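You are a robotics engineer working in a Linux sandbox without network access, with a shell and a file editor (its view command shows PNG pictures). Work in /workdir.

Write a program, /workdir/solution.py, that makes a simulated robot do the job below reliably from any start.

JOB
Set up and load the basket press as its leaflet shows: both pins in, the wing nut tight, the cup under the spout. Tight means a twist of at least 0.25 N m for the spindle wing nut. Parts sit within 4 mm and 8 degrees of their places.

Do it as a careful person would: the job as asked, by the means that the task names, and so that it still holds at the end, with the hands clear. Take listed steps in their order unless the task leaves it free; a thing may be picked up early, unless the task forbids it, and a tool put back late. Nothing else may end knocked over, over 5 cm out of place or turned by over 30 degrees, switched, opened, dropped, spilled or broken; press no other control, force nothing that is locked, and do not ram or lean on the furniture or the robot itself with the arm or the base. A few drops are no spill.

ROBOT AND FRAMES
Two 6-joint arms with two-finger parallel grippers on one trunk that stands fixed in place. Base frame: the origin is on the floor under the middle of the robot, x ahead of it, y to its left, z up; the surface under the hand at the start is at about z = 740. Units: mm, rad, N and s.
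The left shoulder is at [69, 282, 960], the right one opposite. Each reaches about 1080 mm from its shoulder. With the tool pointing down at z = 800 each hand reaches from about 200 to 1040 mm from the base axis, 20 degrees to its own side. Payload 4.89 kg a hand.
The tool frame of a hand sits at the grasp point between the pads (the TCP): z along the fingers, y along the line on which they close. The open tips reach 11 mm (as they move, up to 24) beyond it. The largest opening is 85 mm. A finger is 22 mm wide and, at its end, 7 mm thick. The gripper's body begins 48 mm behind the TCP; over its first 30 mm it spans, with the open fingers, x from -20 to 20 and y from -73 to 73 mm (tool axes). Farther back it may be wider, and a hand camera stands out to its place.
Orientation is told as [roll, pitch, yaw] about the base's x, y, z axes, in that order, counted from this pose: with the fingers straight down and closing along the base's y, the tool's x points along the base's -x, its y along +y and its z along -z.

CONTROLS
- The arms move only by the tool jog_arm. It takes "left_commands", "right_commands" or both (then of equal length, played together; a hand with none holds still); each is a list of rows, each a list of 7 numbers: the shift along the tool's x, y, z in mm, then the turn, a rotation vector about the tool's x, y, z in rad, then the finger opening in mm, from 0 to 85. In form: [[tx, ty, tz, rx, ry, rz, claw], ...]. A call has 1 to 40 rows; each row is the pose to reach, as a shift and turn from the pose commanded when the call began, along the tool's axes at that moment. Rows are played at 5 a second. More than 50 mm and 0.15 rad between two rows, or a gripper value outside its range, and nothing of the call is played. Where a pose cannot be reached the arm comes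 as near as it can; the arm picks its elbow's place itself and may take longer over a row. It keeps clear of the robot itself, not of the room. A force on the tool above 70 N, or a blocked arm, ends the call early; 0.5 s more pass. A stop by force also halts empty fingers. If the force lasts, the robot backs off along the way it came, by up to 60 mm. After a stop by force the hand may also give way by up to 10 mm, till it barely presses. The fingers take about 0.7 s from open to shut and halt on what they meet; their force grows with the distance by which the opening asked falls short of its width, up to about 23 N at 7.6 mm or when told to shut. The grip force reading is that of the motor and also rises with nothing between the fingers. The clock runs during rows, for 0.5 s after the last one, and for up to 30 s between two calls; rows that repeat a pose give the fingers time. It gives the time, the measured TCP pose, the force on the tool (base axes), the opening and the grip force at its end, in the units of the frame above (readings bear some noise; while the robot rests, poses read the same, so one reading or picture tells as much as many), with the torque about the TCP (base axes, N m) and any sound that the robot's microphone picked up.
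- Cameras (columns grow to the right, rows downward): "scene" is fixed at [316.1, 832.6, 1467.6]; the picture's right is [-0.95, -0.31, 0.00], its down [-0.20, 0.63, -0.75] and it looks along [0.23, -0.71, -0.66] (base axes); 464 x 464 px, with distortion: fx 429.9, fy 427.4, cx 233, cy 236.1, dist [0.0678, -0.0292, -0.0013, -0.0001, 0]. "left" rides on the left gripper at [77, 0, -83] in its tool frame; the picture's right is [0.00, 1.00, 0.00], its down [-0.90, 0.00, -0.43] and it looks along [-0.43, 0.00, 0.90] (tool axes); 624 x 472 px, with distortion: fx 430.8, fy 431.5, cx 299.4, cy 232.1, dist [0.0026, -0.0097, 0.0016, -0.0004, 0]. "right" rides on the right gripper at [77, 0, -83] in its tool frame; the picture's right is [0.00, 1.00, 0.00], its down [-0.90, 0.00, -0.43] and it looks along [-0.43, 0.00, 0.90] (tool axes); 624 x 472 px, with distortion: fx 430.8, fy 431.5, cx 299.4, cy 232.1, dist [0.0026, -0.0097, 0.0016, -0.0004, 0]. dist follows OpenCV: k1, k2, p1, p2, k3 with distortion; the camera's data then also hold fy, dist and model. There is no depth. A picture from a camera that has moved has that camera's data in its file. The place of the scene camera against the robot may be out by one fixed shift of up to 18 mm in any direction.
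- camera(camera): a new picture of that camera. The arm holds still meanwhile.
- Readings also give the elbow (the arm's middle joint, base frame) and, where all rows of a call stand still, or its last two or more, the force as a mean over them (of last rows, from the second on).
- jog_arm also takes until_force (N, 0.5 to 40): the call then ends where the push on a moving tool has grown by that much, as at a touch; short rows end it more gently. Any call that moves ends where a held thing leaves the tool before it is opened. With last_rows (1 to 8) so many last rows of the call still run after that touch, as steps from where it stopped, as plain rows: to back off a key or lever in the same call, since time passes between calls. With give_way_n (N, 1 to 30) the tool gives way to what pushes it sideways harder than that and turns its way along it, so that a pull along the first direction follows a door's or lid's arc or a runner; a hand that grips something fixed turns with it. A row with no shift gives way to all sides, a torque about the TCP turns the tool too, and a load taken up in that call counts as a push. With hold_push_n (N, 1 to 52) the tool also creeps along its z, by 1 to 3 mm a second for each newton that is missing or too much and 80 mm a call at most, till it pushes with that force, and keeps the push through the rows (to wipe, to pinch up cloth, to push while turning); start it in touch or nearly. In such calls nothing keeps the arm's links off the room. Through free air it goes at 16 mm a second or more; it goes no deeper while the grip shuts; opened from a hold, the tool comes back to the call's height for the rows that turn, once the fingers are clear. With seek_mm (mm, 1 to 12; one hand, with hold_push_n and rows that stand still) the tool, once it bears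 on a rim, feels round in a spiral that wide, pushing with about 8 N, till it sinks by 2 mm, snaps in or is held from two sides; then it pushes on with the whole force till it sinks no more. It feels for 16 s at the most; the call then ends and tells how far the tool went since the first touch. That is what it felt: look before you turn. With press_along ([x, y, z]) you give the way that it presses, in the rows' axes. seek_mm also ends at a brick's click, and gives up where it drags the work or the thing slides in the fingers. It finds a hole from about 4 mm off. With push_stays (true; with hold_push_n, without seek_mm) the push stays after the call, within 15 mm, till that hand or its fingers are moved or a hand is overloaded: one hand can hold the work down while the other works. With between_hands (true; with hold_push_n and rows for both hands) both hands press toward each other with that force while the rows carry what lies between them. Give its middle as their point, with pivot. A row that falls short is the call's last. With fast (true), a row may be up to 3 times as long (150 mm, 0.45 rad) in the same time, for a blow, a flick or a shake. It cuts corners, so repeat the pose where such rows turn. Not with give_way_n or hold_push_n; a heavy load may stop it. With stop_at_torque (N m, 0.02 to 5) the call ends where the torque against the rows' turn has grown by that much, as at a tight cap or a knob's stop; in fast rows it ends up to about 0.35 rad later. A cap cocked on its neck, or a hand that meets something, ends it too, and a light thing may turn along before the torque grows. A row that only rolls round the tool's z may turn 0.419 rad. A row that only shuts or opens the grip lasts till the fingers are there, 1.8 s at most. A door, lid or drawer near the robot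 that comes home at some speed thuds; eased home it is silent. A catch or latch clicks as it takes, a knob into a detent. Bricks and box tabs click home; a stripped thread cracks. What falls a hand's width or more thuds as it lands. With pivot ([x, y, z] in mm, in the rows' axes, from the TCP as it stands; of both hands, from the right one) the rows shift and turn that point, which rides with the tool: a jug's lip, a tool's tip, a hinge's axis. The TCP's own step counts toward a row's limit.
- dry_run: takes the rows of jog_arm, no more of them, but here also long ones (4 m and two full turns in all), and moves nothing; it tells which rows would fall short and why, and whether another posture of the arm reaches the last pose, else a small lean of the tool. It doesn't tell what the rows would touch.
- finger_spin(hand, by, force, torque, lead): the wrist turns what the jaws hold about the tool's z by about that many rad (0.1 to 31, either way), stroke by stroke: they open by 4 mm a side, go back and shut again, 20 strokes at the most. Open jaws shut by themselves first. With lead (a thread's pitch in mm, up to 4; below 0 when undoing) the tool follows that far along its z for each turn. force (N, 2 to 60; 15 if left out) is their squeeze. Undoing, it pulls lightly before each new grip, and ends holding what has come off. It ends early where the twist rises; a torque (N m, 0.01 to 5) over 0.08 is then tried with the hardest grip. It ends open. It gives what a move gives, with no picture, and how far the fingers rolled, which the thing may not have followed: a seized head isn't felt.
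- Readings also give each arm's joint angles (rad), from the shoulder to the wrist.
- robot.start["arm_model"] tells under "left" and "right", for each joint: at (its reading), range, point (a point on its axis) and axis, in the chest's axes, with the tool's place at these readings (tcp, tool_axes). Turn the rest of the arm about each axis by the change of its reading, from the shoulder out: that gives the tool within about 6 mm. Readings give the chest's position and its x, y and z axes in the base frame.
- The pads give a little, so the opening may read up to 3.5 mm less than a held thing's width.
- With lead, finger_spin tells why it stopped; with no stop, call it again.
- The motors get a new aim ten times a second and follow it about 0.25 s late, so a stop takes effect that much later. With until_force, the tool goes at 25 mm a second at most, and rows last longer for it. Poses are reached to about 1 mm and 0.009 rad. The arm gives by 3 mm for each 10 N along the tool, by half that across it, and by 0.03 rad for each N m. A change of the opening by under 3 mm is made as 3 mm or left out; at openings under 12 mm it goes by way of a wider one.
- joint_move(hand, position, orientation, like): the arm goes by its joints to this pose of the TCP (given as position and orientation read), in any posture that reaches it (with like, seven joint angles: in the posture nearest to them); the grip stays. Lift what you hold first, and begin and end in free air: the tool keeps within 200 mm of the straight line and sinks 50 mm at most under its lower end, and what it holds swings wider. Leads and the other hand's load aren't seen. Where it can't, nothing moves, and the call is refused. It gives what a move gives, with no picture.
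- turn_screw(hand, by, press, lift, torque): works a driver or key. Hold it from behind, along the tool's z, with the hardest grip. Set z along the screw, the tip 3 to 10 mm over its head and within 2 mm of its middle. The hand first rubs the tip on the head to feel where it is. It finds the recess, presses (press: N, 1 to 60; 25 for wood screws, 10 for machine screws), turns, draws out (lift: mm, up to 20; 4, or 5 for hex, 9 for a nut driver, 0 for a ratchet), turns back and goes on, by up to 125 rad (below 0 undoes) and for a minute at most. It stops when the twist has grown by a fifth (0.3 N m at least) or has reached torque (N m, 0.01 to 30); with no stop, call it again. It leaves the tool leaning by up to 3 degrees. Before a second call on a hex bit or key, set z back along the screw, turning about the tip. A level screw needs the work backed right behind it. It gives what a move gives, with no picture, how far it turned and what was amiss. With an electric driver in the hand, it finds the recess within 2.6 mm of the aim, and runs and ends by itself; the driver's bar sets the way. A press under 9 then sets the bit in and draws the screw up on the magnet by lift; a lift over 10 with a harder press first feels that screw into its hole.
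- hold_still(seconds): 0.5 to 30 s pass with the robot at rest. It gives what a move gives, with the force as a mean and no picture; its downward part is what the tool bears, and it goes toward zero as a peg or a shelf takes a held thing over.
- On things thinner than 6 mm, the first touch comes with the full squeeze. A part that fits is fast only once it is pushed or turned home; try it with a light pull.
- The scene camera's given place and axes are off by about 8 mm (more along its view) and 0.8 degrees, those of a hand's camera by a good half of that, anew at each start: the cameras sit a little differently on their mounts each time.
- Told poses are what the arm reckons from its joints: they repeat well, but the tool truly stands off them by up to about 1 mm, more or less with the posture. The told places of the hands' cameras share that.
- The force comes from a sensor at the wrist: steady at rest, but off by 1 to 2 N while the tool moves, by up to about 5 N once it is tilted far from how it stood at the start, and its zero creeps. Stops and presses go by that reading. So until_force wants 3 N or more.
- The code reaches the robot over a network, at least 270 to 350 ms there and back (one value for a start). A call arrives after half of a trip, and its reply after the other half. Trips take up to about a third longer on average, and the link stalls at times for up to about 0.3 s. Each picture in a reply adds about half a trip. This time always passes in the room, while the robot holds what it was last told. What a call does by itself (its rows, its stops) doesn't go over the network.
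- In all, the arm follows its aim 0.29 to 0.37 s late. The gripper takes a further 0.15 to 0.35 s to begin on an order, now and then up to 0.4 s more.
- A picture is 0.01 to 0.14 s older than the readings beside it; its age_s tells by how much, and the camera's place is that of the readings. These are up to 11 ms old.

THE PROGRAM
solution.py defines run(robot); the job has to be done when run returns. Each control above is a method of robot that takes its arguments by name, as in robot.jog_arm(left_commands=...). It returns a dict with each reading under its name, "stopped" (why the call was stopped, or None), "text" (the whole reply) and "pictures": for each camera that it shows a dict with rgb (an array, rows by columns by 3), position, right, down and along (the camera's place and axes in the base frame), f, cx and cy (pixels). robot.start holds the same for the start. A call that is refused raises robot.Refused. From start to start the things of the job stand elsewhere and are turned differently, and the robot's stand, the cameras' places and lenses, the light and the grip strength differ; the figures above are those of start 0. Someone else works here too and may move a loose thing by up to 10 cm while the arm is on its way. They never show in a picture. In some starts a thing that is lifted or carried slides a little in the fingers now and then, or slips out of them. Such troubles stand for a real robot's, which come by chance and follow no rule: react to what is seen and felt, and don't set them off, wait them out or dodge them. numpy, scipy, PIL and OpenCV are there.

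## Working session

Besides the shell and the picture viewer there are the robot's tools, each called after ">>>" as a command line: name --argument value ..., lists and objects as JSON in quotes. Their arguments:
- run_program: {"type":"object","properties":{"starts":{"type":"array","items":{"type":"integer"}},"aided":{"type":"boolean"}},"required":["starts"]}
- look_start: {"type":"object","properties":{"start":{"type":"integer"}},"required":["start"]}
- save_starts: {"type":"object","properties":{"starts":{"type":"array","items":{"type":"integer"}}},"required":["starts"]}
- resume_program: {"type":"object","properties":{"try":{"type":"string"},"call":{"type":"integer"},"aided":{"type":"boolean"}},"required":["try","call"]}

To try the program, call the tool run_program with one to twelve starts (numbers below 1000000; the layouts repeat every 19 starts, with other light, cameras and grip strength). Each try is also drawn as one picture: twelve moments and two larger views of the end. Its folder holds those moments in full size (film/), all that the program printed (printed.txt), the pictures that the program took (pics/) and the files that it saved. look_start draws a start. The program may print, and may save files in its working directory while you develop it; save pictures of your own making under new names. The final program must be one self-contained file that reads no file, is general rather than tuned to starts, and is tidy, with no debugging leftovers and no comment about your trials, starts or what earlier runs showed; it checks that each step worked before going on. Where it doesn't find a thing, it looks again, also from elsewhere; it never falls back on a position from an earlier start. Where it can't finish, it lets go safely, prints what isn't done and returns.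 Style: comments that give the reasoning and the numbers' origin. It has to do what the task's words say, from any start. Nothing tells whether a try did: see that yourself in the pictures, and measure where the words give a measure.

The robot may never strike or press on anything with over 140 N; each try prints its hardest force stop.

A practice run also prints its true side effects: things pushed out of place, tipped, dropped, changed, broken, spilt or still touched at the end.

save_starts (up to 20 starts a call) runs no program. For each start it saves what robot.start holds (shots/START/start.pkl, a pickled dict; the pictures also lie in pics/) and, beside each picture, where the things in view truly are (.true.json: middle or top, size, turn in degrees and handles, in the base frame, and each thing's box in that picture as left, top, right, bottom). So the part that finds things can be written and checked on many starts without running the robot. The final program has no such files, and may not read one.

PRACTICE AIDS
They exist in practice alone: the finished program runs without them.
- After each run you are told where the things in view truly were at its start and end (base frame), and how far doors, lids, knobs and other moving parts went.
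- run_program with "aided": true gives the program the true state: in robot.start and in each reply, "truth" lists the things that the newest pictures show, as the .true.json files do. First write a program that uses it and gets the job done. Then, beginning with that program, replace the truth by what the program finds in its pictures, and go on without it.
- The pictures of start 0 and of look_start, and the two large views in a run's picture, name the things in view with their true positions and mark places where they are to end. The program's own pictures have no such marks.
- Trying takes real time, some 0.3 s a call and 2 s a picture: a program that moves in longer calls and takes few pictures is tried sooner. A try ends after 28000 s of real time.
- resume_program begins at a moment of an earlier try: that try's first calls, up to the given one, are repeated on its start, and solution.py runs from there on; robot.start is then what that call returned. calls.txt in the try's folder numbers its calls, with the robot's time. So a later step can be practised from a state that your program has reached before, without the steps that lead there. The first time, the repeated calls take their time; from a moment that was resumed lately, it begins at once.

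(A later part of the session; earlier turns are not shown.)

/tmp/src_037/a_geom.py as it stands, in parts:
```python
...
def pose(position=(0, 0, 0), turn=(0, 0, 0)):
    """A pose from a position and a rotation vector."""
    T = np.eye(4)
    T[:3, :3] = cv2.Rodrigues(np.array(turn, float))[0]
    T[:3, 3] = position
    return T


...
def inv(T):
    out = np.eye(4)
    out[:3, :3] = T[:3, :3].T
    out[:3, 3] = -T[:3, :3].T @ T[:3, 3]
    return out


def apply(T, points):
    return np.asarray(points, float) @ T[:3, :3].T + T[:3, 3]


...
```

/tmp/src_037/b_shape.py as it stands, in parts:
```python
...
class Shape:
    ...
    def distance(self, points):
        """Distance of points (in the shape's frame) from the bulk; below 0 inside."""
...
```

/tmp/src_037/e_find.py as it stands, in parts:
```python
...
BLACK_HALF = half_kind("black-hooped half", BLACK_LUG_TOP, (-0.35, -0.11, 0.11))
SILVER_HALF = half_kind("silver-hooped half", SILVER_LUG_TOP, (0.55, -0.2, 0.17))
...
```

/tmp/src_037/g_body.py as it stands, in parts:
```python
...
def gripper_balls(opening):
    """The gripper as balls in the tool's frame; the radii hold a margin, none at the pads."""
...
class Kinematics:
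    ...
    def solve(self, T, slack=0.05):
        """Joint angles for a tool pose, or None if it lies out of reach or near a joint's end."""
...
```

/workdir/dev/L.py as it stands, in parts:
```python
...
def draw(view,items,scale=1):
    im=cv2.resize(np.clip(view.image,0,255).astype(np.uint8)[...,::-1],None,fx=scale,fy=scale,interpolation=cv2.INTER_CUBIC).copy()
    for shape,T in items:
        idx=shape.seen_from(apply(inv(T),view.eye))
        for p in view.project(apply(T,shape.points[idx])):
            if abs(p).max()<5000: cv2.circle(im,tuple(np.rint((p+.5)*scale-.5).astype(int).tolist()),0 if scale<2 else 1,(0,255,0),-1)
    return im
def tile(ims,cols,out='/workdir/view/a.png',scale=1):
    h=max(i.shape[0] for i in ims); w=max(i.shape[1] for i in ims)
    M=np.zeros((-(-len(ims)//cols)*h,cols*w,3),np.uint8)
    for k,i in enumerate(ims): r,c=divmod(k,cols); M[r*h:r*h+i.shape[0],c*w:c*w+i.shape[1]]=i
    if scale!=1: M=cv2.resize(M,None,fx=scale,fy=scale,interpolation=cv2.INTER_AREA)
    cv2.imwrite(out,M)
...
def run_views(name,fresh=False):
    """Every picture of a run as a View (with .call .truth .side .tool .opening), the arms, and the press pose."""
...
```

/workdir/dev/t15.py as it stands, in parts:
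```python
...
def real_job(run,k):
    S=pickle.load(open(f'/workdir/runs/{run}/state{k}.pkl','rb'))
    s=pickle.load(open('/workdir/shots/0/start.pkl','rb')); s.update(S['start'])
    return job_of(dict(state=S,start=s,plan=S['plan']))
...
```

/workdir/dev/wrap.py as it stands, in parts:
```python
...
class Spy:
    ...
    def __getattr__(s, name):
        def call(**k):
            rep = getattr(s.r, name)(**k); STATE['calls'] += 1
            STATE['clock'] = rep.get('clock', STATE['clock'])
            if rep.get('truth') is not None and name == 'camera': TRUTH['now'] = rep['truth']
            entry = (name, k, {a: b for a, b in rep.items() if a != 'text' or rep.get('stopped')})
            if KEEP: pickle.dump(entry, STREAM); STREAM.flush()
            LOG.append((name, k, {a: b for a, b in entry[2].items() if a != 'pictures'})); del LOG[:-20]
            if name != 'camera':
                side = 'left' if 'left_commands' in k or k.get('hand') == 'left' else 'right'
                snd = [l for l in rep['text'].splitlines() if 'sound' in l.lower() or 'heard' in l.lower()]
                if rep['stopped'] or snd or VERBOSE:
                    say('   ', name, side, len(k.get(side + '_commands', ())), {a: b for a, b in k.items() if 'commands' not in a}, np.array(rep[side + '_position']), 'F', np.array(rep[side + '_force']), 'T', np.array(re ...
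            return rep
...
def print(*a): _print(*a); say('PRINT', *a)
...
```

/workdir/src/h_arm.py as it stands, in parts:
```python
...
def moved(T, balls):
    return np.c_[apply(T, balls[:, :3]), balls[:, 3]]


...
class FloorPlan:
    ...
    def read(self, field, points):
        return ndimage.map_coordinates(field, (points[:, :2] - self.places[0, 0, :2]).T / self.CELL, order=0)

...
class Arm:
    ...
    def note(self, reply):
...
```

```bash
cd /workdir; sed -n 1,66p dev/L.py | cut -c1-220; grep "see_again\|see_hold" runs/037_start220/trace.txt | awk -F'[][ ]' '$2>50 && $2<250' | grep -i "half" | cut -c1-200 | head -40
```

```text
# load the sources into one namespace, plus helpers for offline work
import pickle,glob,json,sys,time,os
for _f in sorted(glob.glob('/workdir/src/[a-z]_*.py')): exec(compile(open(_f).read(),_f,'exec'))
np.set_printoptions(precision=2,suppress=True,linewidth=170)
Z66=np.zeros((6,6))
def load_survey(n):
    L=pickle.load(open(f'/workdir/dev/surv/{n}.pkl','rb'))
    lens={s:Lens() for s in('left','right','scene')}
    views=[View(l['pic'],lens[l['side']],Z66,[(FINGER,l['tool']@T) for T in finger_poses(85)] if 'tool' in l else []) for l in L]
    truth={}
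    for f in glob.glob(f'/workdir/shots/{n}/pics/*.true.json'):
        for t in json.load(open(f))['things']: truth[(t['name'],tuple(t['centre']))]=t
    for l in L:
        for t in l['truth'] or []: truth[(t['name'],tuple(t['centre']))]=t
    return views,lens,list(truth.values())
def draw(view,items,scale=1):
    im=cv2.resize(np.clip(view.image,0,255).astype(np.uint8)[...,::-1],None,fx=scale,fy=scale,interpolation=cv2.INTER_CUBIC).copy()
    for shape,T in items:
        idx=shape.seen_from(apply(inv(T),view.eye))
        for p in view.project(apply(T,shape.points[idx])):
            if abs(p).max()<5000: cv2.circle(im,tuple(np.rint((p+.5)*scale-.5).astype(int).tolist()),0 if scale<2 else 1,(0,255,0),-1)
    return im
def tile(ims,cols,out='/workdir/view/a.png',scale=1):
    h=max(i.shape[0] for i in ims); w=max(i.shape[1] for i in ims)
    M=np.zeros((-(-len(ims)//cols)*h,cols*w,3),np.uint8)
    for k,i in enumerate(ims): r,c=divmod(k,cols); M[r*h:r*h+i.shape[0],c*w:c*w+i.shape[1]]=i
    if scale!=1: M=cv2.resize(M,None,fx=scale,fy=scale,interpolation=cv2.INTER_AREA)
    cv2.imwrite(out,M)
def calibrated_survey(n):
    views,lens,truth=load_survey(n)
    P,offs=pickle.load(open('/workdir/dev/surv/cal.pkl','rb'))[n]
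    for k in lens: lens[k].offset=offs[k]
    return views,lens,truth,P
def true_pose(t):
    x,y,z=t['centre']; a=np.radians(t['yaw']); n=t['name']
    if 'half' in n and 'board' not in n: return flat(x,y,740,a+np.pi/2)@flat(-26)
    if 'bag' in n: return flat(x,y,740,a+np.pi/2)@flat(-25.5)
    if 'board' in n: return flat(x,y,740,a+np.pi/2)@flat(-25.5)
    if n=='press block': return flat(x,y,740,a-np.pi/2)
    if n=='basket pin': return flat(x,y,z,a-np.pi/2)@pose(turn=(0,np.pi/2,0))@flat(z=7)
    return flat(x,y,740,a)
class _R: pass
def run_views(name,fresh=False):
    """Every picture of a run as a View (with .call .truth .side .tool .opening), the arms, and the press pose."""
    s,L=pickle.load(open(f'/workdir/runs/{name}/log.pkl','rb')); r=_R(); r.start=s; w=World(740.)
    arms={k:Arm(r,k,w) for k in('left','right')}; arms['left'].other,arms['right'].other=arms['right'],arms['left']
    out=[]
    for i,(n,k,rep) in enumerate(L):
        if n=='camera':
            a=arms[k['camera']]; v=View(rep['pictures'][a.side],a.lens,a.screws,a.fingers()+a.other.fingers())
            v.call,v.truth,v.side,v.told_tool,v.opening=i+1,rep.get('truth'),a.side,a.told,a.opening; out.append(v)
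        elif rep:
            for a in arms.values(): a.note(rep)
    f=f'/workdir/runs/{name}/cal.pkl'
    if fresh or not os.path.exists(f):
        V=out[:22]; learn_wood(V[:12],740); P=Chart(V[:12],*AREA,740).matches(THE_PRESS,THE_PRESS.rests[0])[0]; P=fit(PRESS,P,V[:12],(5,5,0.01,1e-5,1e-5,0.04))[0]
        P,s1=calibrate(P,V[:12],(6,3,1.5)); P,s2=calibrate(P,V,(4,2,1,0)); pickle.dump((P,s1,s2,[vars(a.lens) for a in arms.values()]),open(f,'wb'))
    P,s1,s2,ls=pickle.load(open(f,'rb'))
    for a,l in zip(arms.values(),ls): vars(a.lens).update(l)
    for v in out: v.tool=v.lens.correction(v.screws)@v.told_tool
    return out,arms,P,(s1,s2)

def plan_from(plan, things):
    class C:
        grid = staticmethod(lambda cell: np.array(plan[0], float)); bare = staticmethod(lambda cell: np.array(plan[1]) > 0)
    return FloorPlan(C, [t for t in things if not t.kind and t.shape in (PRESS, EASEL)])
```

```bash
cd /workdir; cat > /tmp/n7.py <<'E'
exec(open('/workdir/dev/L.py').read())
views,arms,P,s=run_views('037_start220')
sel=[v for v in views if v.call in range(55,83)]
print([v.call for v in sel])
sel=[sel[0]]+sel[-5:]
B=pose((665.55,276.82,738.9),np.radians((1.42,-77.51,1.63)))
S=pickle.load(open('/workdir/runs/037_start220/state0.pkl','rb'))
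items=[(KINDS[k].shape,T) for k,T,m,p in S['things'] if not isinstance(k,str) and KINDS[k] is SILVER_HALF]
print([apply(T,sh.middle) for sh,T in items])
for v in sel: print(v.call,[(t['name'],t['centre'],t.get('yaw'),t.get('tilt')) for t in v.truth or [] if 'hooped' in t['name']])
tile([draw(v,items+[(BLACK_HALF.shape,B)]) for v in sel],3)
E
python /tmp/n7.py
```

```text
[55, 61, 63, 66, 69, 71, 73, 75, 78, 80]Traceback (most recent call last):
  File "/tmp/n7.py", line 8, in <module>
    items=[(KINDS[k].shape,T) for k,T,m,p in S['things'] if not isinstance(k,str) and KINDS[k] is SILVER_HALF]
                                                                                      ^^^^^
NameError: name 'KINDS' is not defined. Did you mean: 'LINES'?
```

View /workdir/view/a.png

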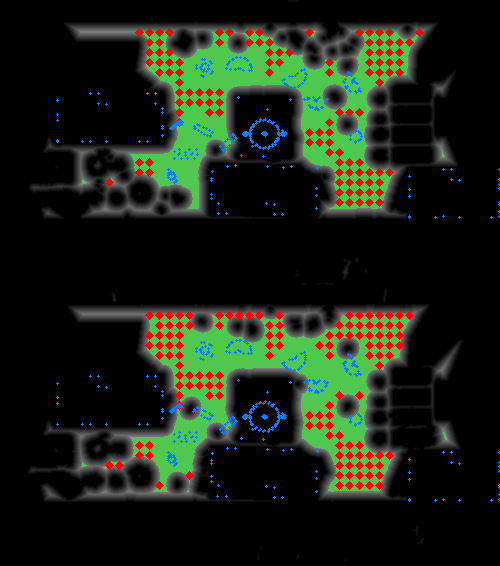

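```bash
cd /workdir; sed -i "s/^views,arms,P,s=run_views/KINDS=list(STOCK); views,arms,P,s=run_views/" /tmp/n7.py; python /tmp/n7.py
```

```text
[55, 61, 63, 66, 69, 71, 73, 75, 78, 80]
[array([551.34, 241.01, 775.87])]
55 [('black-hooped basket half', [704.0, 268.0, 776.0], -81.0, 0), ('silver-hooped basket half', [551.0, 241.0, 776.0], -170.0, 0)]
71 [('black-hooped basket half', [636.0, 275.0, 773.0], -88.0, 77), ('silver-hooped basket half', [551.0, 241.0, 776.0], -170.0, 0)]
73 [('black-hooped basket half', [636.0, 275.0, 773.0], -88.0, 77), ('silver-hooped basket half', [551.0, 241.0, 776.0], -170.0, 0)]
75 [('black-hooped basket half', [636.0, 275.0, 773.0], -88.0, 77), ('silver-hooped basket half', [551.0, 241.0, 776.0], -170.0, 0)]
78 [('black-hooped basket half', [636.0, 275.0, 773.0], -88.0, 77), ('silver-hooped basket half', [551.0, 241.0, 776.0], -170.0, 0)]
80 [('black-hooped basket half', [636.0, 275.0, 773.0], -88.0, 77), ('silver-hooped basket half', [551.0, 241.0, 776.0], -170.0, 0)]
```

View /workdir/view/a.png

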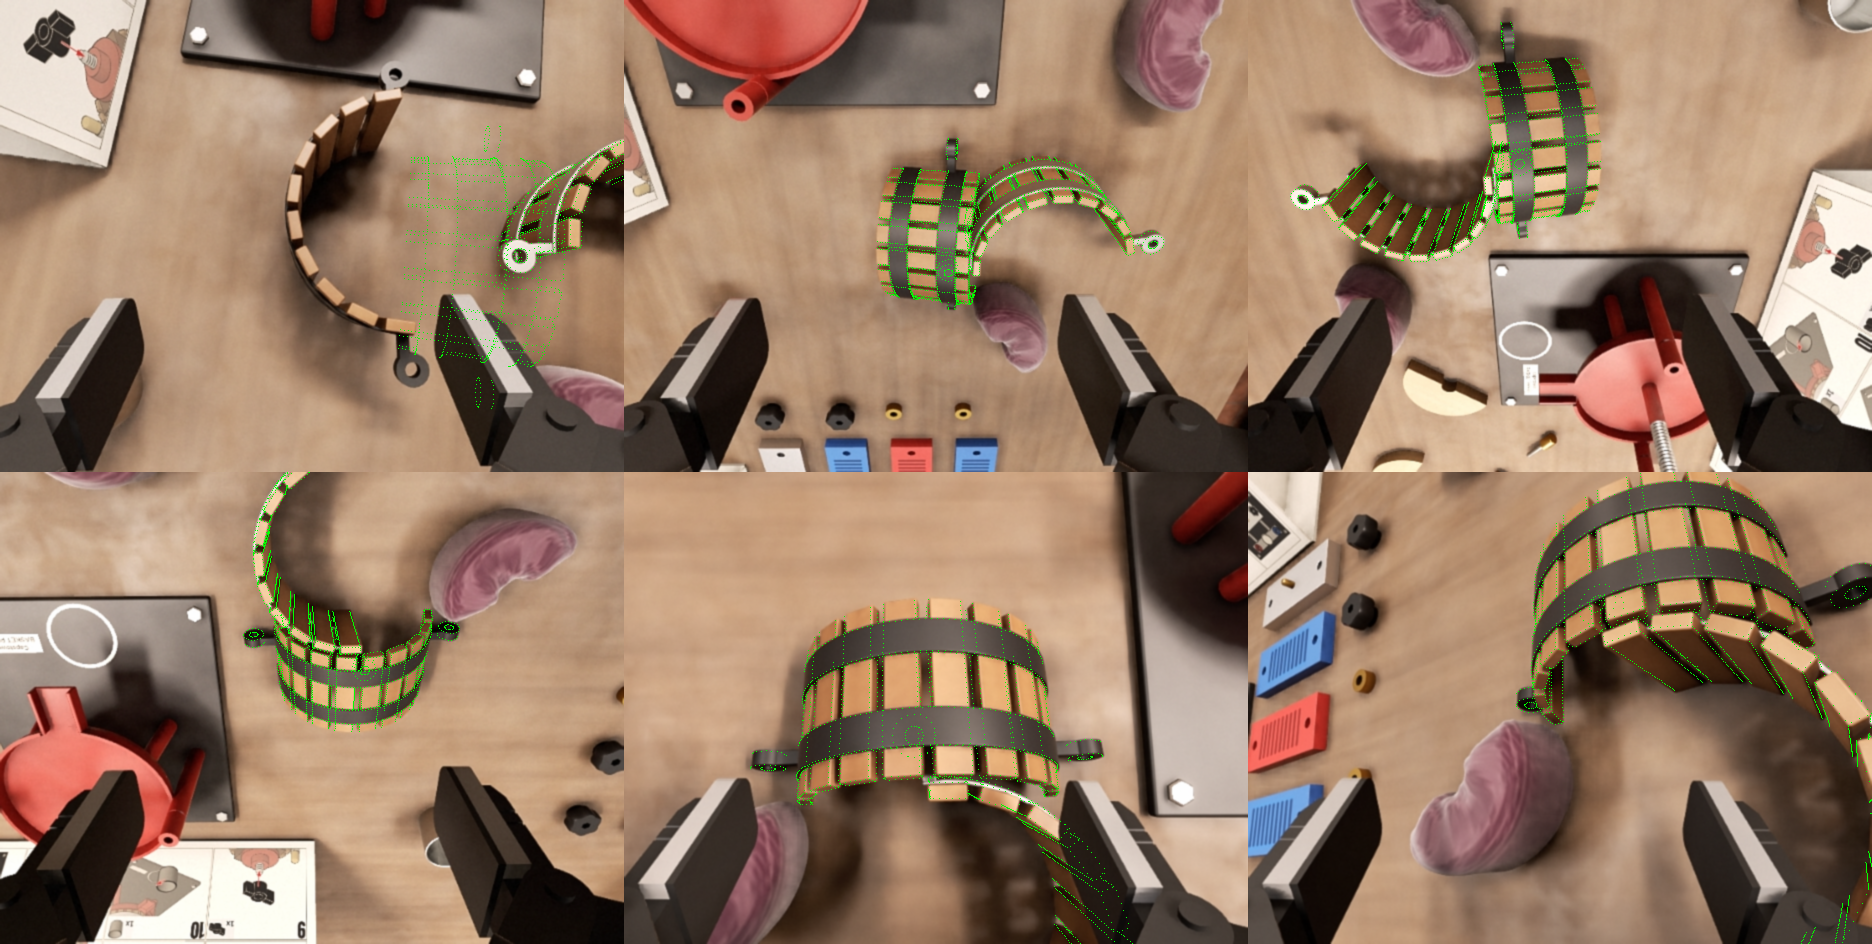

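```bash
cd /workdir; cat > /tmp/n8.py <<'E'
_s=open("/workdir/dev/t15.py").read(); exec(_s[:_s.rindex("if __na"+"me__")])
s,L=pickle.load(open('/workdir/runs/037_start220/log.pkl','rb'))
job=real_job('037_start220',0); w=job.world
b=[t for t in w.things if t.kind is BLACK_HALF][0]; b.pose=pose((665.55,276.82,738.9),np.radians((1.42,-77.51,1.63)))
for c in (82,100,119,136,224):
    n,k,rep=L[c-1]; side='left' if 'left_commands' in k else 'right'
    print(c,rep['text'][:420].replace('\n',' | '))
    arm=[a for a in job.arms if a.side==side][0]; arm.note(rep); T=arm.tool
    balls=moved(T,gripper_balls(22)); j=arm.kinematics.solve(T); wr,li=arm.kinematics.balls(j)
    for t in w.things:
        for nm,B in (('grip',balls),('wrist',wr),('links',li)):
            d=t.shape.distance(apply(inv(t.pose),B[:,:3]))-B[:,3]
            if d.min()<25: print('   ',t.kind.name if t.kind else 'fix',nm,round(d.min(),1),B[d.argmin()].round(),apply(inv(T),B[d.argmin(),:3]).round())
E
python /tmp/n8.py
```

```text
82 clock: 317.3 | left_position: [339.0, 599.7, 1138.4] | left_orientation: [0.0, -0.004, 0.0] | left_force: [1.3, 0.0, -0.2] | left_wrist_torque: [0.01, 0.2, -0.01] | left_opening: 85.3 | left_grasp_force: 0.0 | left_joint angles: [-0.991, -0.456, 0.0, 1.929, 1.473, 1.567, -0.991] | left_elbow: [-37.0, 260.0, 1341.9] | right_position: [583.7, 310.0, 804.7] | right_orientation: [-0.738, 0.54, 2.586] | right_force: [-0.7, -0.1, 0.4] | right_wri
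    silver-hooped half grip 8.0 [524. 238. 812.   8.] [ -7.  61. -71.]
    black-hooped half grip 5.7 [603. 304. 792.   0.] [11. 11. 20.]
    mash bag grip 5.7 [593. 339. 795.   0.] [-11. -18.  24.]
100 clock: 383.6 | left_position: [339.4, 600.4, 1142.2] | left_orientation: [0.003, 0.0, 0.002] | left_force: [0.4, -0.2, 0.6] | left_wrist_torque: [0.04, 0.09, -0.01] | left_opening: 85.3 | left_grasp_force: 0.0 | left_joint angles: [-0.986, -0.452, 0.0, 1.916, 1.466, 1.573, -0.983] | left_elbow: [-36.8, 260.9, 1342.0] | right_position: [585.2, 310.4, 804.3] | right_orientation: [-0.742, 0.543, 2.58] | right_force: [-0.1, -1.0, 0.6] | right_w
    silver-hooped half grip 9.3 [525. 239. 811.   8.] [ -7.  61. -71.]
    black-hooped half grip 4.8 [601. 303. 795.   0.] [11. 11. 15.]
    mash bag grip 6.2 [594. 334. 790.   0.] [-11. -11.  24.]
    mash bag links 24.2 [488. 106. 861.  45.] [  53.  142. -177.]
119 clock: 456.1 | left_position: [579.8, 308.6, 806.0] | left_orientation: [0.744, -0.543, -0.555] | left_force: [0.6, -0.8, 0.9] | left_wrist_torque: [0.05, 0.16, 0.13] | left_opening: 21.2 | left_grasp_force: 0.2 | left_joint angles: [0.183, 0.717, 0.0, 2.337, 3.814, 2.086, -0.365] | left_elbow: [332.9, 362.1, 1280.1] | right_position: [341.7, -600.8, 1140.1] | right_orientation: [-0.002, -0.002, -0.002] | right_force: [0.5, 0.4, -0.3] | rig
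    silver-hooped half grip 5.3 [521. 236. 812.   8.] [  7. -61. -71.]
    black-hooped half grip 6.4 [604. 304. 790.   0.] [-11. -11.  24.]
    mash bag grip 6.0 [590. 338. 795.   0.] [11. 18. 24.]
136 clock: 519.7 | left_position: [581.7, 309.1, 805.8] | left_orientation: [0.738, -0.532, -0.555] | left_force: [1.7, -0.2, 1.8] | left_wrist_torque: [-0.03, 0.19, 0.04] | left_opening: 22.0 | left_grasp_force: 0.1 | left_joint angles: [0.18, 0.712, 0.0, 2.332, 3.796, 2.082, -0.37] | left_elbow: [332.1, 363.0, 1282.1] | right_position: [341.4, -600.4, 1140.8] | right_orientation: [0.002, 0.003, 0.004] | right_force: [0.8, 0.3, -0.7] | right_w
    silver-hooped half grip 6.9 [523. 237. 812.   8.] [  7. -61. -71.]
    black-hooped half grip 6.0 [605. 305. 790.   0.] [-11. -11.  24.]
    mash bag grip 6.1 [592. 338. 795.   0.] [11. 18. 24.]
224 clock: 848.3 | left_position: [561.6, 297.5, 824.6] | left_orientation: [-0.818, 0.648, 2.445] | left_force: [-0.3, 0.0, 1.1] | left_wrist_torque: [0.0, 0.13, 0.02] | left_opening: 18.0 | left_grasp_force: 0.1 | left_joint angles: [0.183, 0.756, 0.0, 2.412, 4.091, 2.018, 2.691] | left_elbow: [345.9, 359.9, 1268.9] | right_position: [339.4, -600.2, 1136.9] | right_orientation: [0.0, -0.007, 0.0] | right_force: [0.9, 1.0, -0.5] | right_wrist_
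    silver-hooped half grip 1.6 [504. 238. 822.   8.] [ -7.  56. -62.]
    black-hooped half grip 20.6 [587. 291. 812.   0.] [11. 11. 24.]
```

```bash
cd /workdir; awk -F'[][ ]' '$2>=336 && $2<=342' runs/037_start220/trace.txt | cut -c1-220; echo; awk -F'[][ ]' '$2>=154 && $2<=160' runs/037_start217/trace.txt | cut -c1-220; echo; for r in 214 219; do grep -B12 "not between the pads" runs/037_start$r/trace.txt | cut -c1-220; echo; done; grep -B16 "does not go into" runs/037_start212/trace.txt | grep -v "\] fit" | cut -c1-220
```

```text
[338 1205s] fit pin 1v sup 0.64 moved [ 0.46 -0.2 0.22] [-0.9 0.73 -0.15]
[338 1205s] fit pin 1v sup 0.68 moved [ 0.4 -0.33 0.27] [-1.73 1.37 -0.31]
[338 1205s] see_hold [ 632.33 -126.69 836.87] slide [ 0.1 0.36 -0.19] [ 0.17 -1.16 -0.27] ERR [ 0.3 0.3 -0.1] TRUE [632.0, -127.0, 837.0] yaw 138.0 tilt 90 (0.1s)
[338 1205s] take opening 13.9 squeeze 42.3 force [ 0.7 -1.2 0. ] (1.0s)
[340 1213s] fit pin 1v sup 0.69 moved [ 1.22 0.91 -1.01] [ 2.03 -1.31 0. ]
[340 1213s] fit pin 1v sup 0.71 moved [ 1. 0.47 -1.55] [ 2.47 -1.53 0.39]
[340 1213s] see_hold [736.25 137.93 978.5 ] slide [-0.11 -0.21 -0.84] [ 0.17 -3.57 -0.15] ERR [0.3 0.9 0.5] TRUE [736.0, 137.0, 978.0] yaw -30.0 tilt 4 (0.1s)
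[340 1213s] fit press 1v sup 0.00 moved [0. 0. 0.] [0. 0. 0.]
[340 1213s] fit press 1v sup 0.00 moved [0. 0. 0.] [0. 0. 0.]
[340 1213s] fit black-hooped half 1v sup 0.00 moved [0. 0. 0.] [0. 0. 0.]
[340 1213s] fit black-hooped half 1v sup 0.00 moved [0. 0. 0.] [0. 0. 0.]
[340 1213s] fit press 1v sup 0.00 moved [0. 0. 0.] [0. 0. 0.]
[340 1213s] fit silver-hooped half 1v sup 0.73 moved [ 0.17 0.68 -0.09] [-0.01 -0.03 -0.63]
[340 1213s] fit silver-hooped half 1v sup 0.74 moved [ 0.08 0.37 -0.53] [-0.16 -0.13 -0.73]
[340 1213s] measure silver-hooped half [-0.18 0.9 0.05] [-0.02 -0.04 -0.66] err 0.7mm 0.7deg (0.2s)
[341 1215s] PRINT second pin: the pin cannot be set down as it is held

[155 474s] fit pin 1v sup 0.65 moved [ 0.04 -0.74 0.03] [-0.31 0.71 -0.49]
[155 474s] fit pin 1v sup 0.66 moved [-0.09 -0.77 -0.03] [-0.52 0.96 -0.71]
[155 474s] see_hold [530.87 -84.3 836.86] slide [0.67 0.47 0.58] [-0.03 -0.4 0.52] ERR [ 0.9 -0.3 -0.1] TRUE [530.0, -84.0, 837.0] yaw 90.0 tilt 90 (0.1s)
[155 474s] take opening 13.5 squeeze 23.2 force [ 1.4 0.3 -0.5] (1.1s)
[158 486s] fit pin 1v sup 0.58 moved [-0.32 0.5 -0.42] [-0.25 -0.29 0.01]
[158 486s] fit pin 1v sup 0.56 moved [-0.96 0.73 -1.46] [2.44 3.73 0.31]
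[158 486s] see_hold [634.99 188.09 975.87] slide [0.95 0.39 1.03] [-0.02 -4.75 -0.45] ERR [-1. 1.1 -0.1] TRUE [636.0, 187.0, 976.0] yaw 74.0 tilt 1 (0.1s)
[158 486s] fit press 1v sup 0.68 moved [ 0.17 0.2 -0.01] [ 0. 0. -0.]
[158 486s] fit press 1v sup 0.68 moved [ 0.17 0.2 -0.01] [ 0. 0. -0.]
[158 486s] fit black-hooped half 1v sup 0.65 moved [-0.54 0.21 -0.08] [ 0.03 0.02 -0.21]
[158 486s] fit black-hooped half 1v sup 0.64 moved [-0.6 0.18 -0.27] [ 0.22 0.42 -0.18]
[158 486s] measure black-hooped half [0.08 0.36 0.52] [-0.07 0.04 -0.4 ] err 0.6mm 0.4deg (0.3s)
[158 486s] fit press 1v sup 0.70 moved [ 0.17 0.21 -0.01] [ 0. 0. -0.]
[158 486s] fit silver-hooped half 1v sup 0.85 moved [ 0.54 0.18 -0.04] [ 0.01 -0. 0.14]
[158 486s] fit silver-hooped half 1v sup 0.82 moved [0.53 0.3 0.05] [ 0.25 -0.11 0.2 ]
[158 486s] measure silver-hooped half [ 0.67 -0.64 0.15] [-0.08 -0.11 -0.07] err 0.9mm 0.1deg (0.3s)
[159 489s] PRINT second pin: the pin cannot be set down as it is held

[133 387s] see_hold [530.36 1.61 823.53] slide [0.24 1.02 0.42] [ 0.26 -0.36 0.1 ] ERR [-0.6 -0.4 -0.5] TRUE [531.0, 2.0, 824.0] yaw 90.0 tilt 88 (0.1s)
[135 394s] jog_arm right 9 {'until_force': 4} [548.2 0.2 766.2] F [ 0.2 -0.2 1.6] T [0.01 0.01 0.01] op 14.0 42.1 stopped in row 9 (right hand): the force on the tool changed by as muc
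[135 394s] touch_down -0.58 force [ 0.2 -0.2 1.6] (0.0s)
[137 398s] choose second pin: bring at [530. 0. 747.] left w14 cost 0.18 lean 20 G [-21.49 0. 14.33] [147.45 0. 103.24] (1.0s)
[142 415s] fit pin 2v sup 0.41 moved [ 1.39 -0.35 0.01] [-0. 1.61 -1.94]
[142 415s] fit pin 2v sup 0.48 moved [ 0.94 2.1 -0.27] [ 0. -2.97 2.07]
[142 415s] fit pin 2v sup 0.51 moved [ 0.87 0.45 -0.07] [ 0. -2.29 1.27]
[142 415s] fit pin 2v sup 0.48 moved [ 0.65 -0.63 -0.28] [-0. 0.43 -1.68]
[142 415s] fit pin 2v sup 0.40 moved [1.03 0.63 0.18] [ 0. -2.13 -1.15]
[142 415s] fit pin 2v sup 0.41 moved [ 0.79 -1.1 0.12] [ 0. -1.59 -1.59]
[142 415s] fit pin 2v sup 0.31 moved [ 0.46 -2.01 0.22] [ 0. 0.9 -3.94]
[142 415s] see_again [530.87 -1.55 746.84] ERR [-0.1 -0.5 -0.2] TRUE [531.0, -1.0, 747.0] yaw 90.0 tilt 90 (0.4s)
[147 427s] PRINT second pin: the pin is not between the pads

[168 529s] measure first pin [0.6 0.28 0.01] [-0. 0.01 45. ] err 0.7mm 0.0deg ERR [-0.2 -0.1 -0.8] TRUE [685.0, -67.0, 860.0] yaw 132.0 tilt 0 (0.2s)
[168 529s] sits first pin True (0.2s)
[169 531s] ===== 3 second pin real 989s
[169 531s] choose second pin: move_over at [ 693. -257. 748.] right w14 cost 0.05 lean 12 G [-20.76 0. 11.97] [ 0. 100. 0.] (8.1s)
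[173 548s] fit pin 2v sup 0.42 moved [ 3.01 -0.64 -0.05] [ 0.49 0.79 -0.43]
[173 548s] fit pin 2v sup 0.42 moved [ 0.24 -0.95 0.06] [-0.18 -0.28 0.45]
[173 548s] fit pin 2v sup 0.59 moved [ 0.5 1.3 -0.49] [-0.33 -0.52 1.79]
[173 548s] fit pin 2v sup 0.59 moved [-0.45 -0.33 -0.42] [-0.19 -0.31 1.55]
[173 548s] fit pin 2v sup 0.58 moved [-1.45 -1.94 -0.32] [-0.07 -0.11 1.37]
[173 548s] fit pin 2v sup 0.38 moved [-0.85 -0.9 -0.21] [-1.68 -2.7 6.24]
[173 548s] fit pin 2v sup 0.35 moved [-1.57 -1.05 0.01] [-1.53 -2.46 1.14]
[173 548s] see_again [ 692.38 -257.68 747.38] ERR [-0.6 -0.7 0.4] TRUE [693.0, -257.0, 747.0] yaw 59.0 tilt 90 (0.4s)
[178 559s] PRINT second pin: the pin is not between the pads

[197 562s] see_hold [605.48 110.39 909.33] slide [0.33 0.15 0.51] [ 0.15 -0.27 -0.67] ERR [-0.5 -0.6 0.3] TRUE [606.0, 111.0, 909.0] yaw 87.0 tilt 1 (0.1s)
[199 566s] jog_arm left 12 {'until_force': 5} [608.2 138.7 932.4] F [-0.3 -0.1 -1.1] T [ 0.08 -0.01 0.01] op 46.9 21.6 stopped in row 4 (left hand): the force on the tool changed by as much
[199 566s] seat front mash bag False (0.0s)
[202 569s] see_hold [606.51 110.74 979.86] slide [ 0.47 -0.24 0.6 ] [ 0.31 -0.4 -0.97] ERR [-0.5 -0.3 0.9] TRUE [607.0, 111.0, 979.0] yaw 88.0 tilt 0 (0.1s)
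[205 575s] see_hold [606.91 110.14 909.48] slide [0.44 0.29 0.55] [ 0.1 -0.55 -0.74] ERR [-0.1 -0.9 0.5] TRUE [607.0, 111.0, 909.0] yaw 87.0 tilt 0 (0.1s)
[207 580s] jog_arm left 12 {'until_force': 5} [610.6 138.1 912.8] F [-0.7 0.2 -0.8] T [ 0.06 -0.11 0.02] op 46.9 21.3 stopped in row 11 (left hand): the force on the tool changed by as muc
[207 580s] seat front mash bag False (0.0s)
[209 583s] PRINT front mash bag: the front mash bag does not go into its place
```

```bash
cd /workdir; cat /tmp/s2.py; python - <<'E'
import pickle
for run,a,b in (('037_start214',143,147),('037_start219',174,178)):
    s,L=pickle.load(open(f'/workdir/runs/{run}/log.pkl','rb'))
    for c in range(a,b+1):
        n,k,rep=L[c-1]
        side='left' if 'left_commands' in k else 'right' if 'right_commands' in k else None
        if side: print(run,c,side,len(k[side+'_commands']),[round(r[-1],1) for r in k[side+'_commands']][-3:],{x:y for x,y in k.items() if 'comm' not in x},rep[side+'_position'],rep[side+'_opening'],rep[side+'_grasp_force'],rep['stopped'],rep['clock'])
E
sed -n '/    def grip/,/^    def [a-z]*(/p' src/h_arm.py; awk '/===== 5/,/===== 6/' runs/037_start212/trace.txt | grep -v "\] fit\|see_hold\|see_again" | cut -c1-220;  awk '/===== 4/,/===== 5/' runs/037_start212/trace.txt | grep -v "\] fit\|see_hold\|see_again" | cut -c1-220
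```

```text
import pickle,sys,numpy as np
np.set_printoptions(precision=1,suppress=True,linewidth=170)
def show(run,rngs):
    s,L=pickle.load(open(f'/workdir/runs/{run}/log.pkl','rb'))
    for a,b in rngs:
        for i in range(a-1,b):
            n,k,rep=L[i]
            if n=='camera': continue
            side='left' if k.get('left_commands') else 'right'
            rows=k.get(side+'_commands') or [[0]*7]
            print(i+1,n,side,len(rows),'ask',round(rows[-1][6],1),np.array(rep[side+'_position']),np.array(rep[side+'_orientation']).round(2),'op',rep[side+'_opening'],'gf',rep[side+'_grasp_force'],'F',np.array(rep[side+'_force']),rep['stopped'] and rep['stopped'][:60])
        print()
if __name__=='__main__':
    show('036_start204',[(157,161),(183,187),(210,214),(232,235)])
    show('036_start210',[(344,348),(365,369),(394,398),(414,418),(441,444)])
037_start214 143 left 3 [26.0, 26.0, 26.0] {} [567.7, 0.2, 815.7] 26.5 0.0 None 418.6
037_start214 144 left 10 [26.0, 26.0, 26.0] {'until_force': 6} [552.8, 0.2, 767.2] 26.5 0.0 None 421.6
037_start214 145 left 2 [0.0, 0.0] {} [552.8, 0.2, 767.4] 0.0 29.3 None 423.6
037_start214 146 left 2 [26.0, 26.0] {} [552.8, 0.2, 767.4] 26.0 0.0 None 425.4
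037_start214 147 left 4 [26.0, 26.0, 26.0] {} [578.6, 0.6, 848.5] 26.0 0.1 None 427.2
037_start219 174 right 3 [26.0, 26.0, 26.0] {} [717.8, -273.6, 817.4] 26.1 0.0 None 551.0
037_start219 175 right 10 [26.0, 26.0, 26.0] {'until_force': 6} [710.1, -268.9, 767.8] 26.1 0.2 None 553.9
037_start219 176 right 2 [0.0, 0.0] {} [710.2, -269.0, 767.9] 0.0 25.7 None 555.9
037_start219 177 right 2 [26.0, 26.0] {} [710.1, -269.0, 768.0] 26.1 0.0 None 557.6
037_start219 178 right 4 [26.0, 26.0, 26.0] {} [723.6, -276.2, 851.7] 26.1 0.1 None 559.4
    def grip(self, opening):
        self.send([self.aim] * 2, opening)

    # ---- planned moves
    def body(self, joints):
[177 520s] ===== 5 front mash bag real 907s
[177 520s] choose front mash bag: bring at [336. 462. 766.] left w46 cost 0.47 lean 12 G [ 24.5 -27.09 54.72] [-120.95 -120.95 -12.71] (0.6s)
[184 536s] take opening 46.9 squeeze 21.4 force [ 0.1 0.3 -1.7] (0.2s)
[191 553s] jog_arm left 12 {'until_force': 5} [610.7 137.9 912.5] F [ 0.3 0.3 -0.7] T [0.06 0.03 0.01] op 46.9 22.4 stopped in row 11 (left hand): the force on the tool changed by as muc
[191 553s] seat front mash bag False (0.0s)
[199 566s] jog_arm left 12 {'until_force': 5} [608.2 138.7 932.4] F [-0.3 -0.1 -1.1] T [ 0.08 -0.01 0.01] op 46.9 21.6 stopped in row 4 (left hand): the force on the tool changed by as much
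[199 566s] seat front mash bag False (0.0s)
[207 580s] jog_arm left 12 {'until_force': 5} [610.6 138.1 912.8] F [-0.7 0.2 -0.8] T [ 0.06 -0.11 0.02] op 46.9 21.3 stopped in row 11 (left hand): the force on the tool changed by as muc
[207 580s] seat front mash bag False (0.0s)
[209 583s] PRINT front mash bag: the front mash bag does not go into its place
[213 596s] jog_arm left 9 {'until_force': 4} [ 289.8 -107.7 795.1] F [ 0.9 -0.1 -1.2] T [-0.07 0.13 0.04] op 46.9 22.0 stopped in row 9 (left hand): the force on the tool changed by as much
[213 596s] touch_down 0.59 force [ 0.9 -0.1 -1.2] (0.0s)
[215 600s] put_aside (0.2s)
[224 631s] review [607.6 109.79 838.29] (1.5s)
[229 653s] measure back mash bag [-2.77 -0.01 0.34] [ 0.01 0. -0.8 ] err 2.8mm 0.8deg ERR [-0.8 0.4 -0. ] TRUE [658.0, 109.0, 832.0] yaw -90.0 tilt 0 (0.9s)
[231 666s] jog_arm left 19 {'until_force': 4} [665.4 109.8 881.6] F [ 0.2 -0.5 1.5] T [0.05 0.02 0.02] op 0.0 14.0 stopped in row 19 (left hand): the force on the tool changed by as muc
[233 672s] slide left motion [4.25 0.74 0. ] 1 lean 0 (0.2s)
[235 674s] measure back mash bag [ 2.38 -0.46 0.41] [ 0.01 0.01 -1.75] err 2.7mm 1.7deg ERR [ 0.4 -1.5 0. ] TRUE [662.0, 110.0, 832.0] yaw -89.0 tilt 0 (0.6s)
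[235 674s] sits back mash bag True (0.6s)
[237 683s] jog_arm left 19 {'until_force': 4} [666. 108.4 882.6] F [-0.2 0.4 2.3] T [-0.05 -0.01 0.01] op 0.0 12.3 stopped in row 19 (left hand): the force on the tool changed by as muc
[239 689s] slide left motion [-3.63 2.16 0. ] 2 lean 7 (0.1s)
[241 690s] measure back mash bag [-0.38 1.18 0.47] [ 0.01 0.03 -0.55] err 1.1mm 0.6deg ERR [ 0.6 -1.3 0.1] TRUE [659.0, 112.0, 832.0] yaw -88.0 tilt 0 (0.6s)
[241 690s] sits back mash bag True (0.6s)
[241 690s] choose front mash bag: bring at [290. -80. 766.] left w46 cost 0.47 lean 12 G [24.5 27.09 54.72] [ 120.95 -120.95 12.71] (1.2s)
[248 707s] take opening 46.9 squeeze 21.7 force [ 0.1 0.1 -1.5] (0.3s)
[255 726s] seat front mash bag True (0.0s)
[259 731s] measure front mash bag [1.24 0.22 0.1 ] [0. 0.01 2.2 ] err 1.7mm 2.2deg ERR [ 0.1 -0.4 -0.3] TRUE [608.0, 109.0, 832.0] yaw 92.0 tilt 0 (0.6s)
[259 731s] sits front mash bag True (0.6s)
[260 733s] ===== 6 back board real 1168s
[158 476s] ===== 4 back mash bag real 852s
[158 476s] choose back mash bag: bring at [408. 196. 766.] left w46 cost 0.47 lean 12 G [24.5 27.09 54.72] [ 120.95 -120.95 12.71] (2.5s)
[165 494s] take opening 46.9 squeeze 21.3 force [ 0.3 0.6 -1.5] (0.3s)
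[172 512s] seat back mash bag True (0.0s)
[176 517s] measure back mash bag [-1.44 -0.27 -0.04] [ 0. -0.01 -2.18] err 1.9mm 2.2deg ERR [ 0.5 -0.5 -0.4] TRUE [658.0, 109.0, 832.0] yaw -90.0 tilt 0 (0.6s)
[176 517s] sits back mash bag True (0.6s)
[177 520s] ===== 5 front mash bag real 907s
```

```bash
cd /workdir; for r in 214 219; do grep -A60 "not between the pads" runs/037_start$r/trace.txt | grep -v "\] fit\|\] find\|\] climb" | head -8 | cut -c1-220; echo; done; awk '/===== 6/,/===== 7/' runs/037_start214/trace.txt | grep -v "\] fit\|see_hold\|see_again" | cut -c1-200;  awk '/===== 7/,/===== 8/' runs/037_start214/trace.txt | grep -v "\] fit\|see_hold\|see_again" | cut -c1-200
```

```text
[147 427s] PRINT second pin: the pin is not between the pads
[156 453s] see_again [719.94 271.07 766.02] ERR [ 0.9 -0.9 0. ] TRUE [719.0, 272.0, 766.0] yaw -99.0 tilt 0 (0.1s)
[156 453s] see_again [662.58 129.24 766.02] ERR [ 0.6 -0.8 0. ] TRUE [662.0, 130.0, 766.0] yaw -62.0 tilt 0 (0.1s)
[156 453s] see_again [637.86 -33.86 747.02] ERR [-0.1 -0.9 0. ] TRUE [638.0, -33.0, 747.0] yaw -17.0 tilt 0 (0.1s)
[156 453s] see_again [ 623.6 -340.21 747.02] ERR [-1.4 -1.2 0. ] TRUE [625.0, -339.0, 747.0] yaw -10.0 tilt 0 (0.1s)
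[156 453s] see_again [642.79 268.77 760.77] ERR [ 0.8 -1.2 -0.2] TRUE [642.0, 270.0, 761.0] yaw 78.0 tilt 0 (0.1s)
[156 453s] see_again [ 640.06 -193.78 752.72] ERR [-0.9 0.2 -0.3] TRUE [641.0, -194.0, 753.0] yaw 144.0 tilt 0 (0.1s)
[162 477s] identify pin q 0.40 [484.38 -72.25 746.92] tilt 90 (3.2s)

[178 559s] PRINT second pin: the pin is not between the pads
[189 591s] see_again [ 474.56 -288.72 747.03] ERR [-0.4 -0.7 0. ] TRUE [475.0, -288.0, 747.0] yaw 54.0 tilt 0 (0.1s)
[189 591s] see_again [461.35 67.2 747.03] ERR [-0.6 -0.8 0. ] TRUE [462.0, 68.0, 747.0] yaw -86.0 tilt 0 (0.1s)
[189 591s] see_again [ 603.78 -283.66 751.03] ERR [-0.2 -0.7 0. ] TRUE [604.0, -283.0, 751.0] yaw -141.0 tilt 0 (0.1s)
[189 591s] see_again [ 764.68 -305.22 750.99] ERR [ -14.3 -102.2 -2. ] TRUE [779.0, -203.0, 753.0] yaw -1.0 tilt 0 (0.1s)
[189 591s] see_again [ 636.68 -184.92 752.75] ERR [-0.3 0.1 -0.3] TRUE [637.0, -185.0, 753.0] yaw -111.0 tilt 0 (0.1s)
[189 591s] see_again [ 779.08 -202.71 752.73] ERR [ 0.1 0.3 -0.3] TRUE [779.0, -203.0, 753.0] yaw -1.0 tilt 0 (0.1s)
[196 617s] identify pin q 0.43 [ 694.86 -360.44 746.93] tilt 90 (2.3s)

[223 646s] ===== 6 back board real 1008s
[223 646s] TURNED on purpose -0.15
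[223 646s] choose back board: bring at [638. -34. 747.] right w48 cost 0.47 lean 12 G [ 25. -27.65 25.38] [-120.95 -120.95 -12.71] (1.2s)
[230 663s] take opening 47.2 squeeze 41.4 force [ 0. 0. -0.8] (0.2s)
[237 677s] seat back board True (0.0s)
[241 683s] measure back board [ 0.08 -0.71 0.14] [-0.01 0.01 -8.69] err 4.6mm 8.7deg ERR [-0.1 -0.7 -0.3] TRUE [860.0, -45.0, 865.0] yaw -99.0 tilt 0 (0.6s)
[245 693s] measure back board [ 0.08 -0.65 0.19] [-0.18 0.02 -8.67] err 4.5mm 8.7deg ERR [-0.1 -0.6 -0.3] TRUE [860.0, -45.0, 865.0] yaw -99.0 tilt 0 (1.4s)
[245 693s] sits back board False (2.2s)
[247 706s] jog_arm right 19 {'until_force': 4} [864. -54.7 896.5] F [ 1. -0.8 2.6] T [-0.12 0.1 0.14] op 0.0 32.3 stopped in row 19 (right hand): the force on the tool changed by as mu
[249 712s] slide right motion [1.76 6.74 0. ] 9 lean 45 (0.1s)
[251 716s] measure back board [0.67 1.67 0.11] [-0.16 0.04 -8.18] err 2.0mm 8.2deg ERR [-0.5 -1.1 -0.4] TRUE [861.0, -42.0, 865.0] yaw -98.0 tilt 0 (0.8s)
[255 727s] measure back board [0.64 1.71 0.04] [-0.04 0.01 -8.19] err 2.0mm 8.2deg ERR [-0.5 -1.1 -0.4] TRUE [861.0, -42.0, 865.0] yaw -98.0 tilt 0 (1.5s)
[255 727s] sits back board False (2.5s)
[257 740s] jog_arm right 19 {'until_force': 4} [865.7 -48.2 897.5] F [ 1.3 -0.6 2. ] T [-0.09 0.15 0.14] op 0.0 33.0 stopped in row 19 (right hand): the force on the tool changed by as mu
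[259 746s] slide right motion [0.3 4.32 0. ] 8 lean 37 (0.1s)
[261 748s] measure back board [0.76 2.13 0.08] [-0.04 -0. -8.04] err 1.5mm 8.0deg ERR [-0.4 -0.6 -0.4] TRUE [861.0, -42.0, 865.0] yaw -98.0 tilt 0 (0.6s)
[265 759s] measure back board [0.73 2.12 0.14] [-0.18 -0.01 -8.18] err 1.6mm 8.2deg ERR [-0.4 -0.6 -0.3] TRUE [861.0, -42.0, 865.0] yaw -98.0 tilt 0 (1.3s)
[265 759s] sits back board False (2.1s)
[267 775s] jog_arm right 19 {'until_force': 4} [866.3 -48.4 897.6] F [ 1.3 -0.8 2.7] T [-0.07 0.15 0.12] op 0.0 31.4 stopped in row 19 (right hand): the force on the tool changed by as mu
[269 780s] slide right motion [0.11 3.87 0. ] 8 lean 37 (0.2s)
[271 783s] measure back board [0.8 2.11 0.11] [-0.17 -0.02 -7.99] err 1.5mm 8.0deg ERR [-0.3 -0.6 -0.4] TRUE [861.0, -42.0, 865.0] yaw -98.0 tilt 0 (0.7s)
[275 794s] measure back board [ 0.81 2.14 -0.03] [-0.21 -0.03 -8.04] err 1.5mm 8.0deg ERR [-0.3 -0.6 -0.5] TRUE [861.0, -42.0, 865.0] yaw -98.0 tilt 0 (1.3s)
[275 794s] sits back board False (2.1s)
[276 797s] ===== 7 front board real 1202s
[276 797s] ===== 7 front board real 1202s
[276 797s] choose front board: bring at [ 624. -340. 747.] right w48 cost 0.47 lean 12 G [25. 27.65 25.38] [120.95 120.95 -12.71] (0.4s)
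[282 812s] jog_arm right 8 {} [ 597. -334.9 855.6] F [-0.2 0.2 -0.7] T [-0.09 -0.05 -0.01] op 37.2 0.0 stopped in row 8 (right hand): the held thing left the tool; the comma
[282 812s] PRINT front board: the half-moon board slipped out of the fingers
[293 840s] climb half-moon board 5v 11356 spots score 0.40 [ 611.81 -266.05 748. ] (2.2s)
[300 873s] climb half-moon board 6v 6133 spots score 0.54 [ 610.85 -267.72 747.32] (2.6s)
[300 873s] identify half-moon board q 0.66 [ 610.37 -267.8 746.1 ] tilt 0 (3.1s)
[300 873s] examine half-moon board [ 611.81 -266.05 748. ] missing 0 last [ 606.12 -242.63 740.06] [ 0.04 -0.04 -80.4 ] ERR [-0.6 -0.8 0.1] TRUE [611.0, -267.0, 747.0] yaw 10.0 tilt 180 (4.5s)
[300 873s] review [ 623.43 -339.74 836.82] (9.2s)
[304 888s] measure back board [ 0.81 2.15 -0.04] [-0.29 -0.02 -8.08] err 1.5mm 8.1deg ERR [-0.3 -0.6 -0.5] TRUE [861.0, -42.0, 865.0] yaw -98.0 tilt 0 (1.0s)
[306 904s] jog_arm right 19 {'until_force': 4} [866.6 -48.2 897.5] F [ 1.6 -0.5 2.4] T [-0.08 0.17 0.15] op 0.0 31.9 stopped in row 19 (right hand): the force on the tool changed by as mu
[308 910s] slide right motion [-0.07 3.73 0. ] 8 lean 37 (0.1s)
[310 913s] measure back board [0.85 2. 0.02] [-0.27 0. -7.96] err 1.6mm 8.0deg ERR [-0.3 -0.7 -0.5] TRUE [861.0, -42.0, 865.0] yaw -98.0 tilt 0 (0.7s)
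[314 924s] measure back board [0.88 2. 0.09] [-0.09 -0.03 -7.98] err 1.7mm 8.0deg ERR [-0.3 -0.7 -0.4] TRUE [861.0, -42.0, 865.0] yaw -98.0 tilt 0 (1.4s)
[314 924s] sits back board False (2.3s)
[316 939s] jog_arm right 19 {'until_force': 4} [867. -48.5 897.5] F [ 2. -0.5 2.7] T [-0.09 0.2 0.18] op 0.0 31.7 stopped in row 19 (right hand): the force on the tool changed by as mu
[318 944s] slide right motion [-0.17 3.87 0. ] 8 lean 37 (0.2s)
[320 948s] measure back board [0.91 2.07 0.1 ] [-0.08 0.01 -7.93] err 1.6mm 7.9deg ERR [-0.2 -1.6 -0.4] TRUE [861.0, -41.0, 865.0] yaw -98.0 tilt 0 (0.7s)
[324 958s] measure back board [0.94 2.08 0.05] [ 0.01 0. -7.94] err 1.6mm 7.9deg ERR [-0.2 -1.6 -0.4] TRUE [861.0, -41.0, 865.0] yaw -98.0 tilt 0 (1.5s)
[324 958s] sits back board False (2.4s)
[326 974s] jog_arm right 19 {'until_force': 4} [866.3 -47.7 897.5] F [ 1.2 -0.6 2.9] T [-0.11 0.09 0.11] op 0.0 31.9 stopped in row 19 (right hand): the force on the tool changed by as mu
[328 979s] slide right motion [-0.3 3.77 0. ] 8 lean 37 (0.2s)
[330 983s] measure back board [ 0.99 2.08 -0.01] [ 0.01 0.04 -7.82] err 1.6mm 7.8deg ERR [-0.1 -1.5 -0.5] TRUE [861.0, -41.0, 865.0] yaw -98.0 tilt 0 (0.8s)
[334 994s] measure back board [0.96 2.09 0.03] [ 0.11 0.02 -7.84] err 1.6mm 7.8deg ERR [-0.2 -1.6 -0.5] TRUE [861.0, -41.0, 865.0] yaw -98.0 tilt 0 (1.6s)
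[334 994s] sits back board False (2.6s)
[334 994s] choose front board: bring at [ 610. -268. 747.] left w48 cost 0.47 lean 12 G [ 25. -27.65 25.38] [-120.95 -120.95 -12.71] (0.4s)
[342 1023s] take opening 47.6 squeeze 41.2 force [ 1. -1. -0.2] (0.5s)
[349 1042s] seat front board True (0.0s)
[353 1048s] measure front board [ 1.12 -0.39 0.11] [-0. 0.01 -4.97] err 2.8mm 5.0deg ERR [ 0. -0.4 -0.4] TRUE [808.0, -38.0, 865.0] yaw -95.0 tilt 180 (0.7s)
[353 1048s] sits front board True (0.7s)
[355 1059s] jog_arm left 19 {'until_force': 4} [798.5 -35.6 896.1] F [ 1.4 -1. 1.1] T [0.09 0.17 0.01] op 0.0 32.4 stopped in row 19 (left hand): the force on the tool changed by as muc
[357 1065s] slide left motion [ 1.24 -5.01 0. ] 5 lean 7 (0.1s)
[359 1069s] measure front board [0.61 0.56 0.21] [-0.02 0.01 -4.13] err 1.4mm 4.1deg ERR [-0.5 -0.7 -0.3] TRUE [809.0, -39.0, 865.0] yaw -94.0 tilt 180 (0.7s)
[359 1069s] sits front board True (0.7s)
[359 1069s] end, real 1509s cpu 160s ['VmHWM:\t 274664 kB\n']
```

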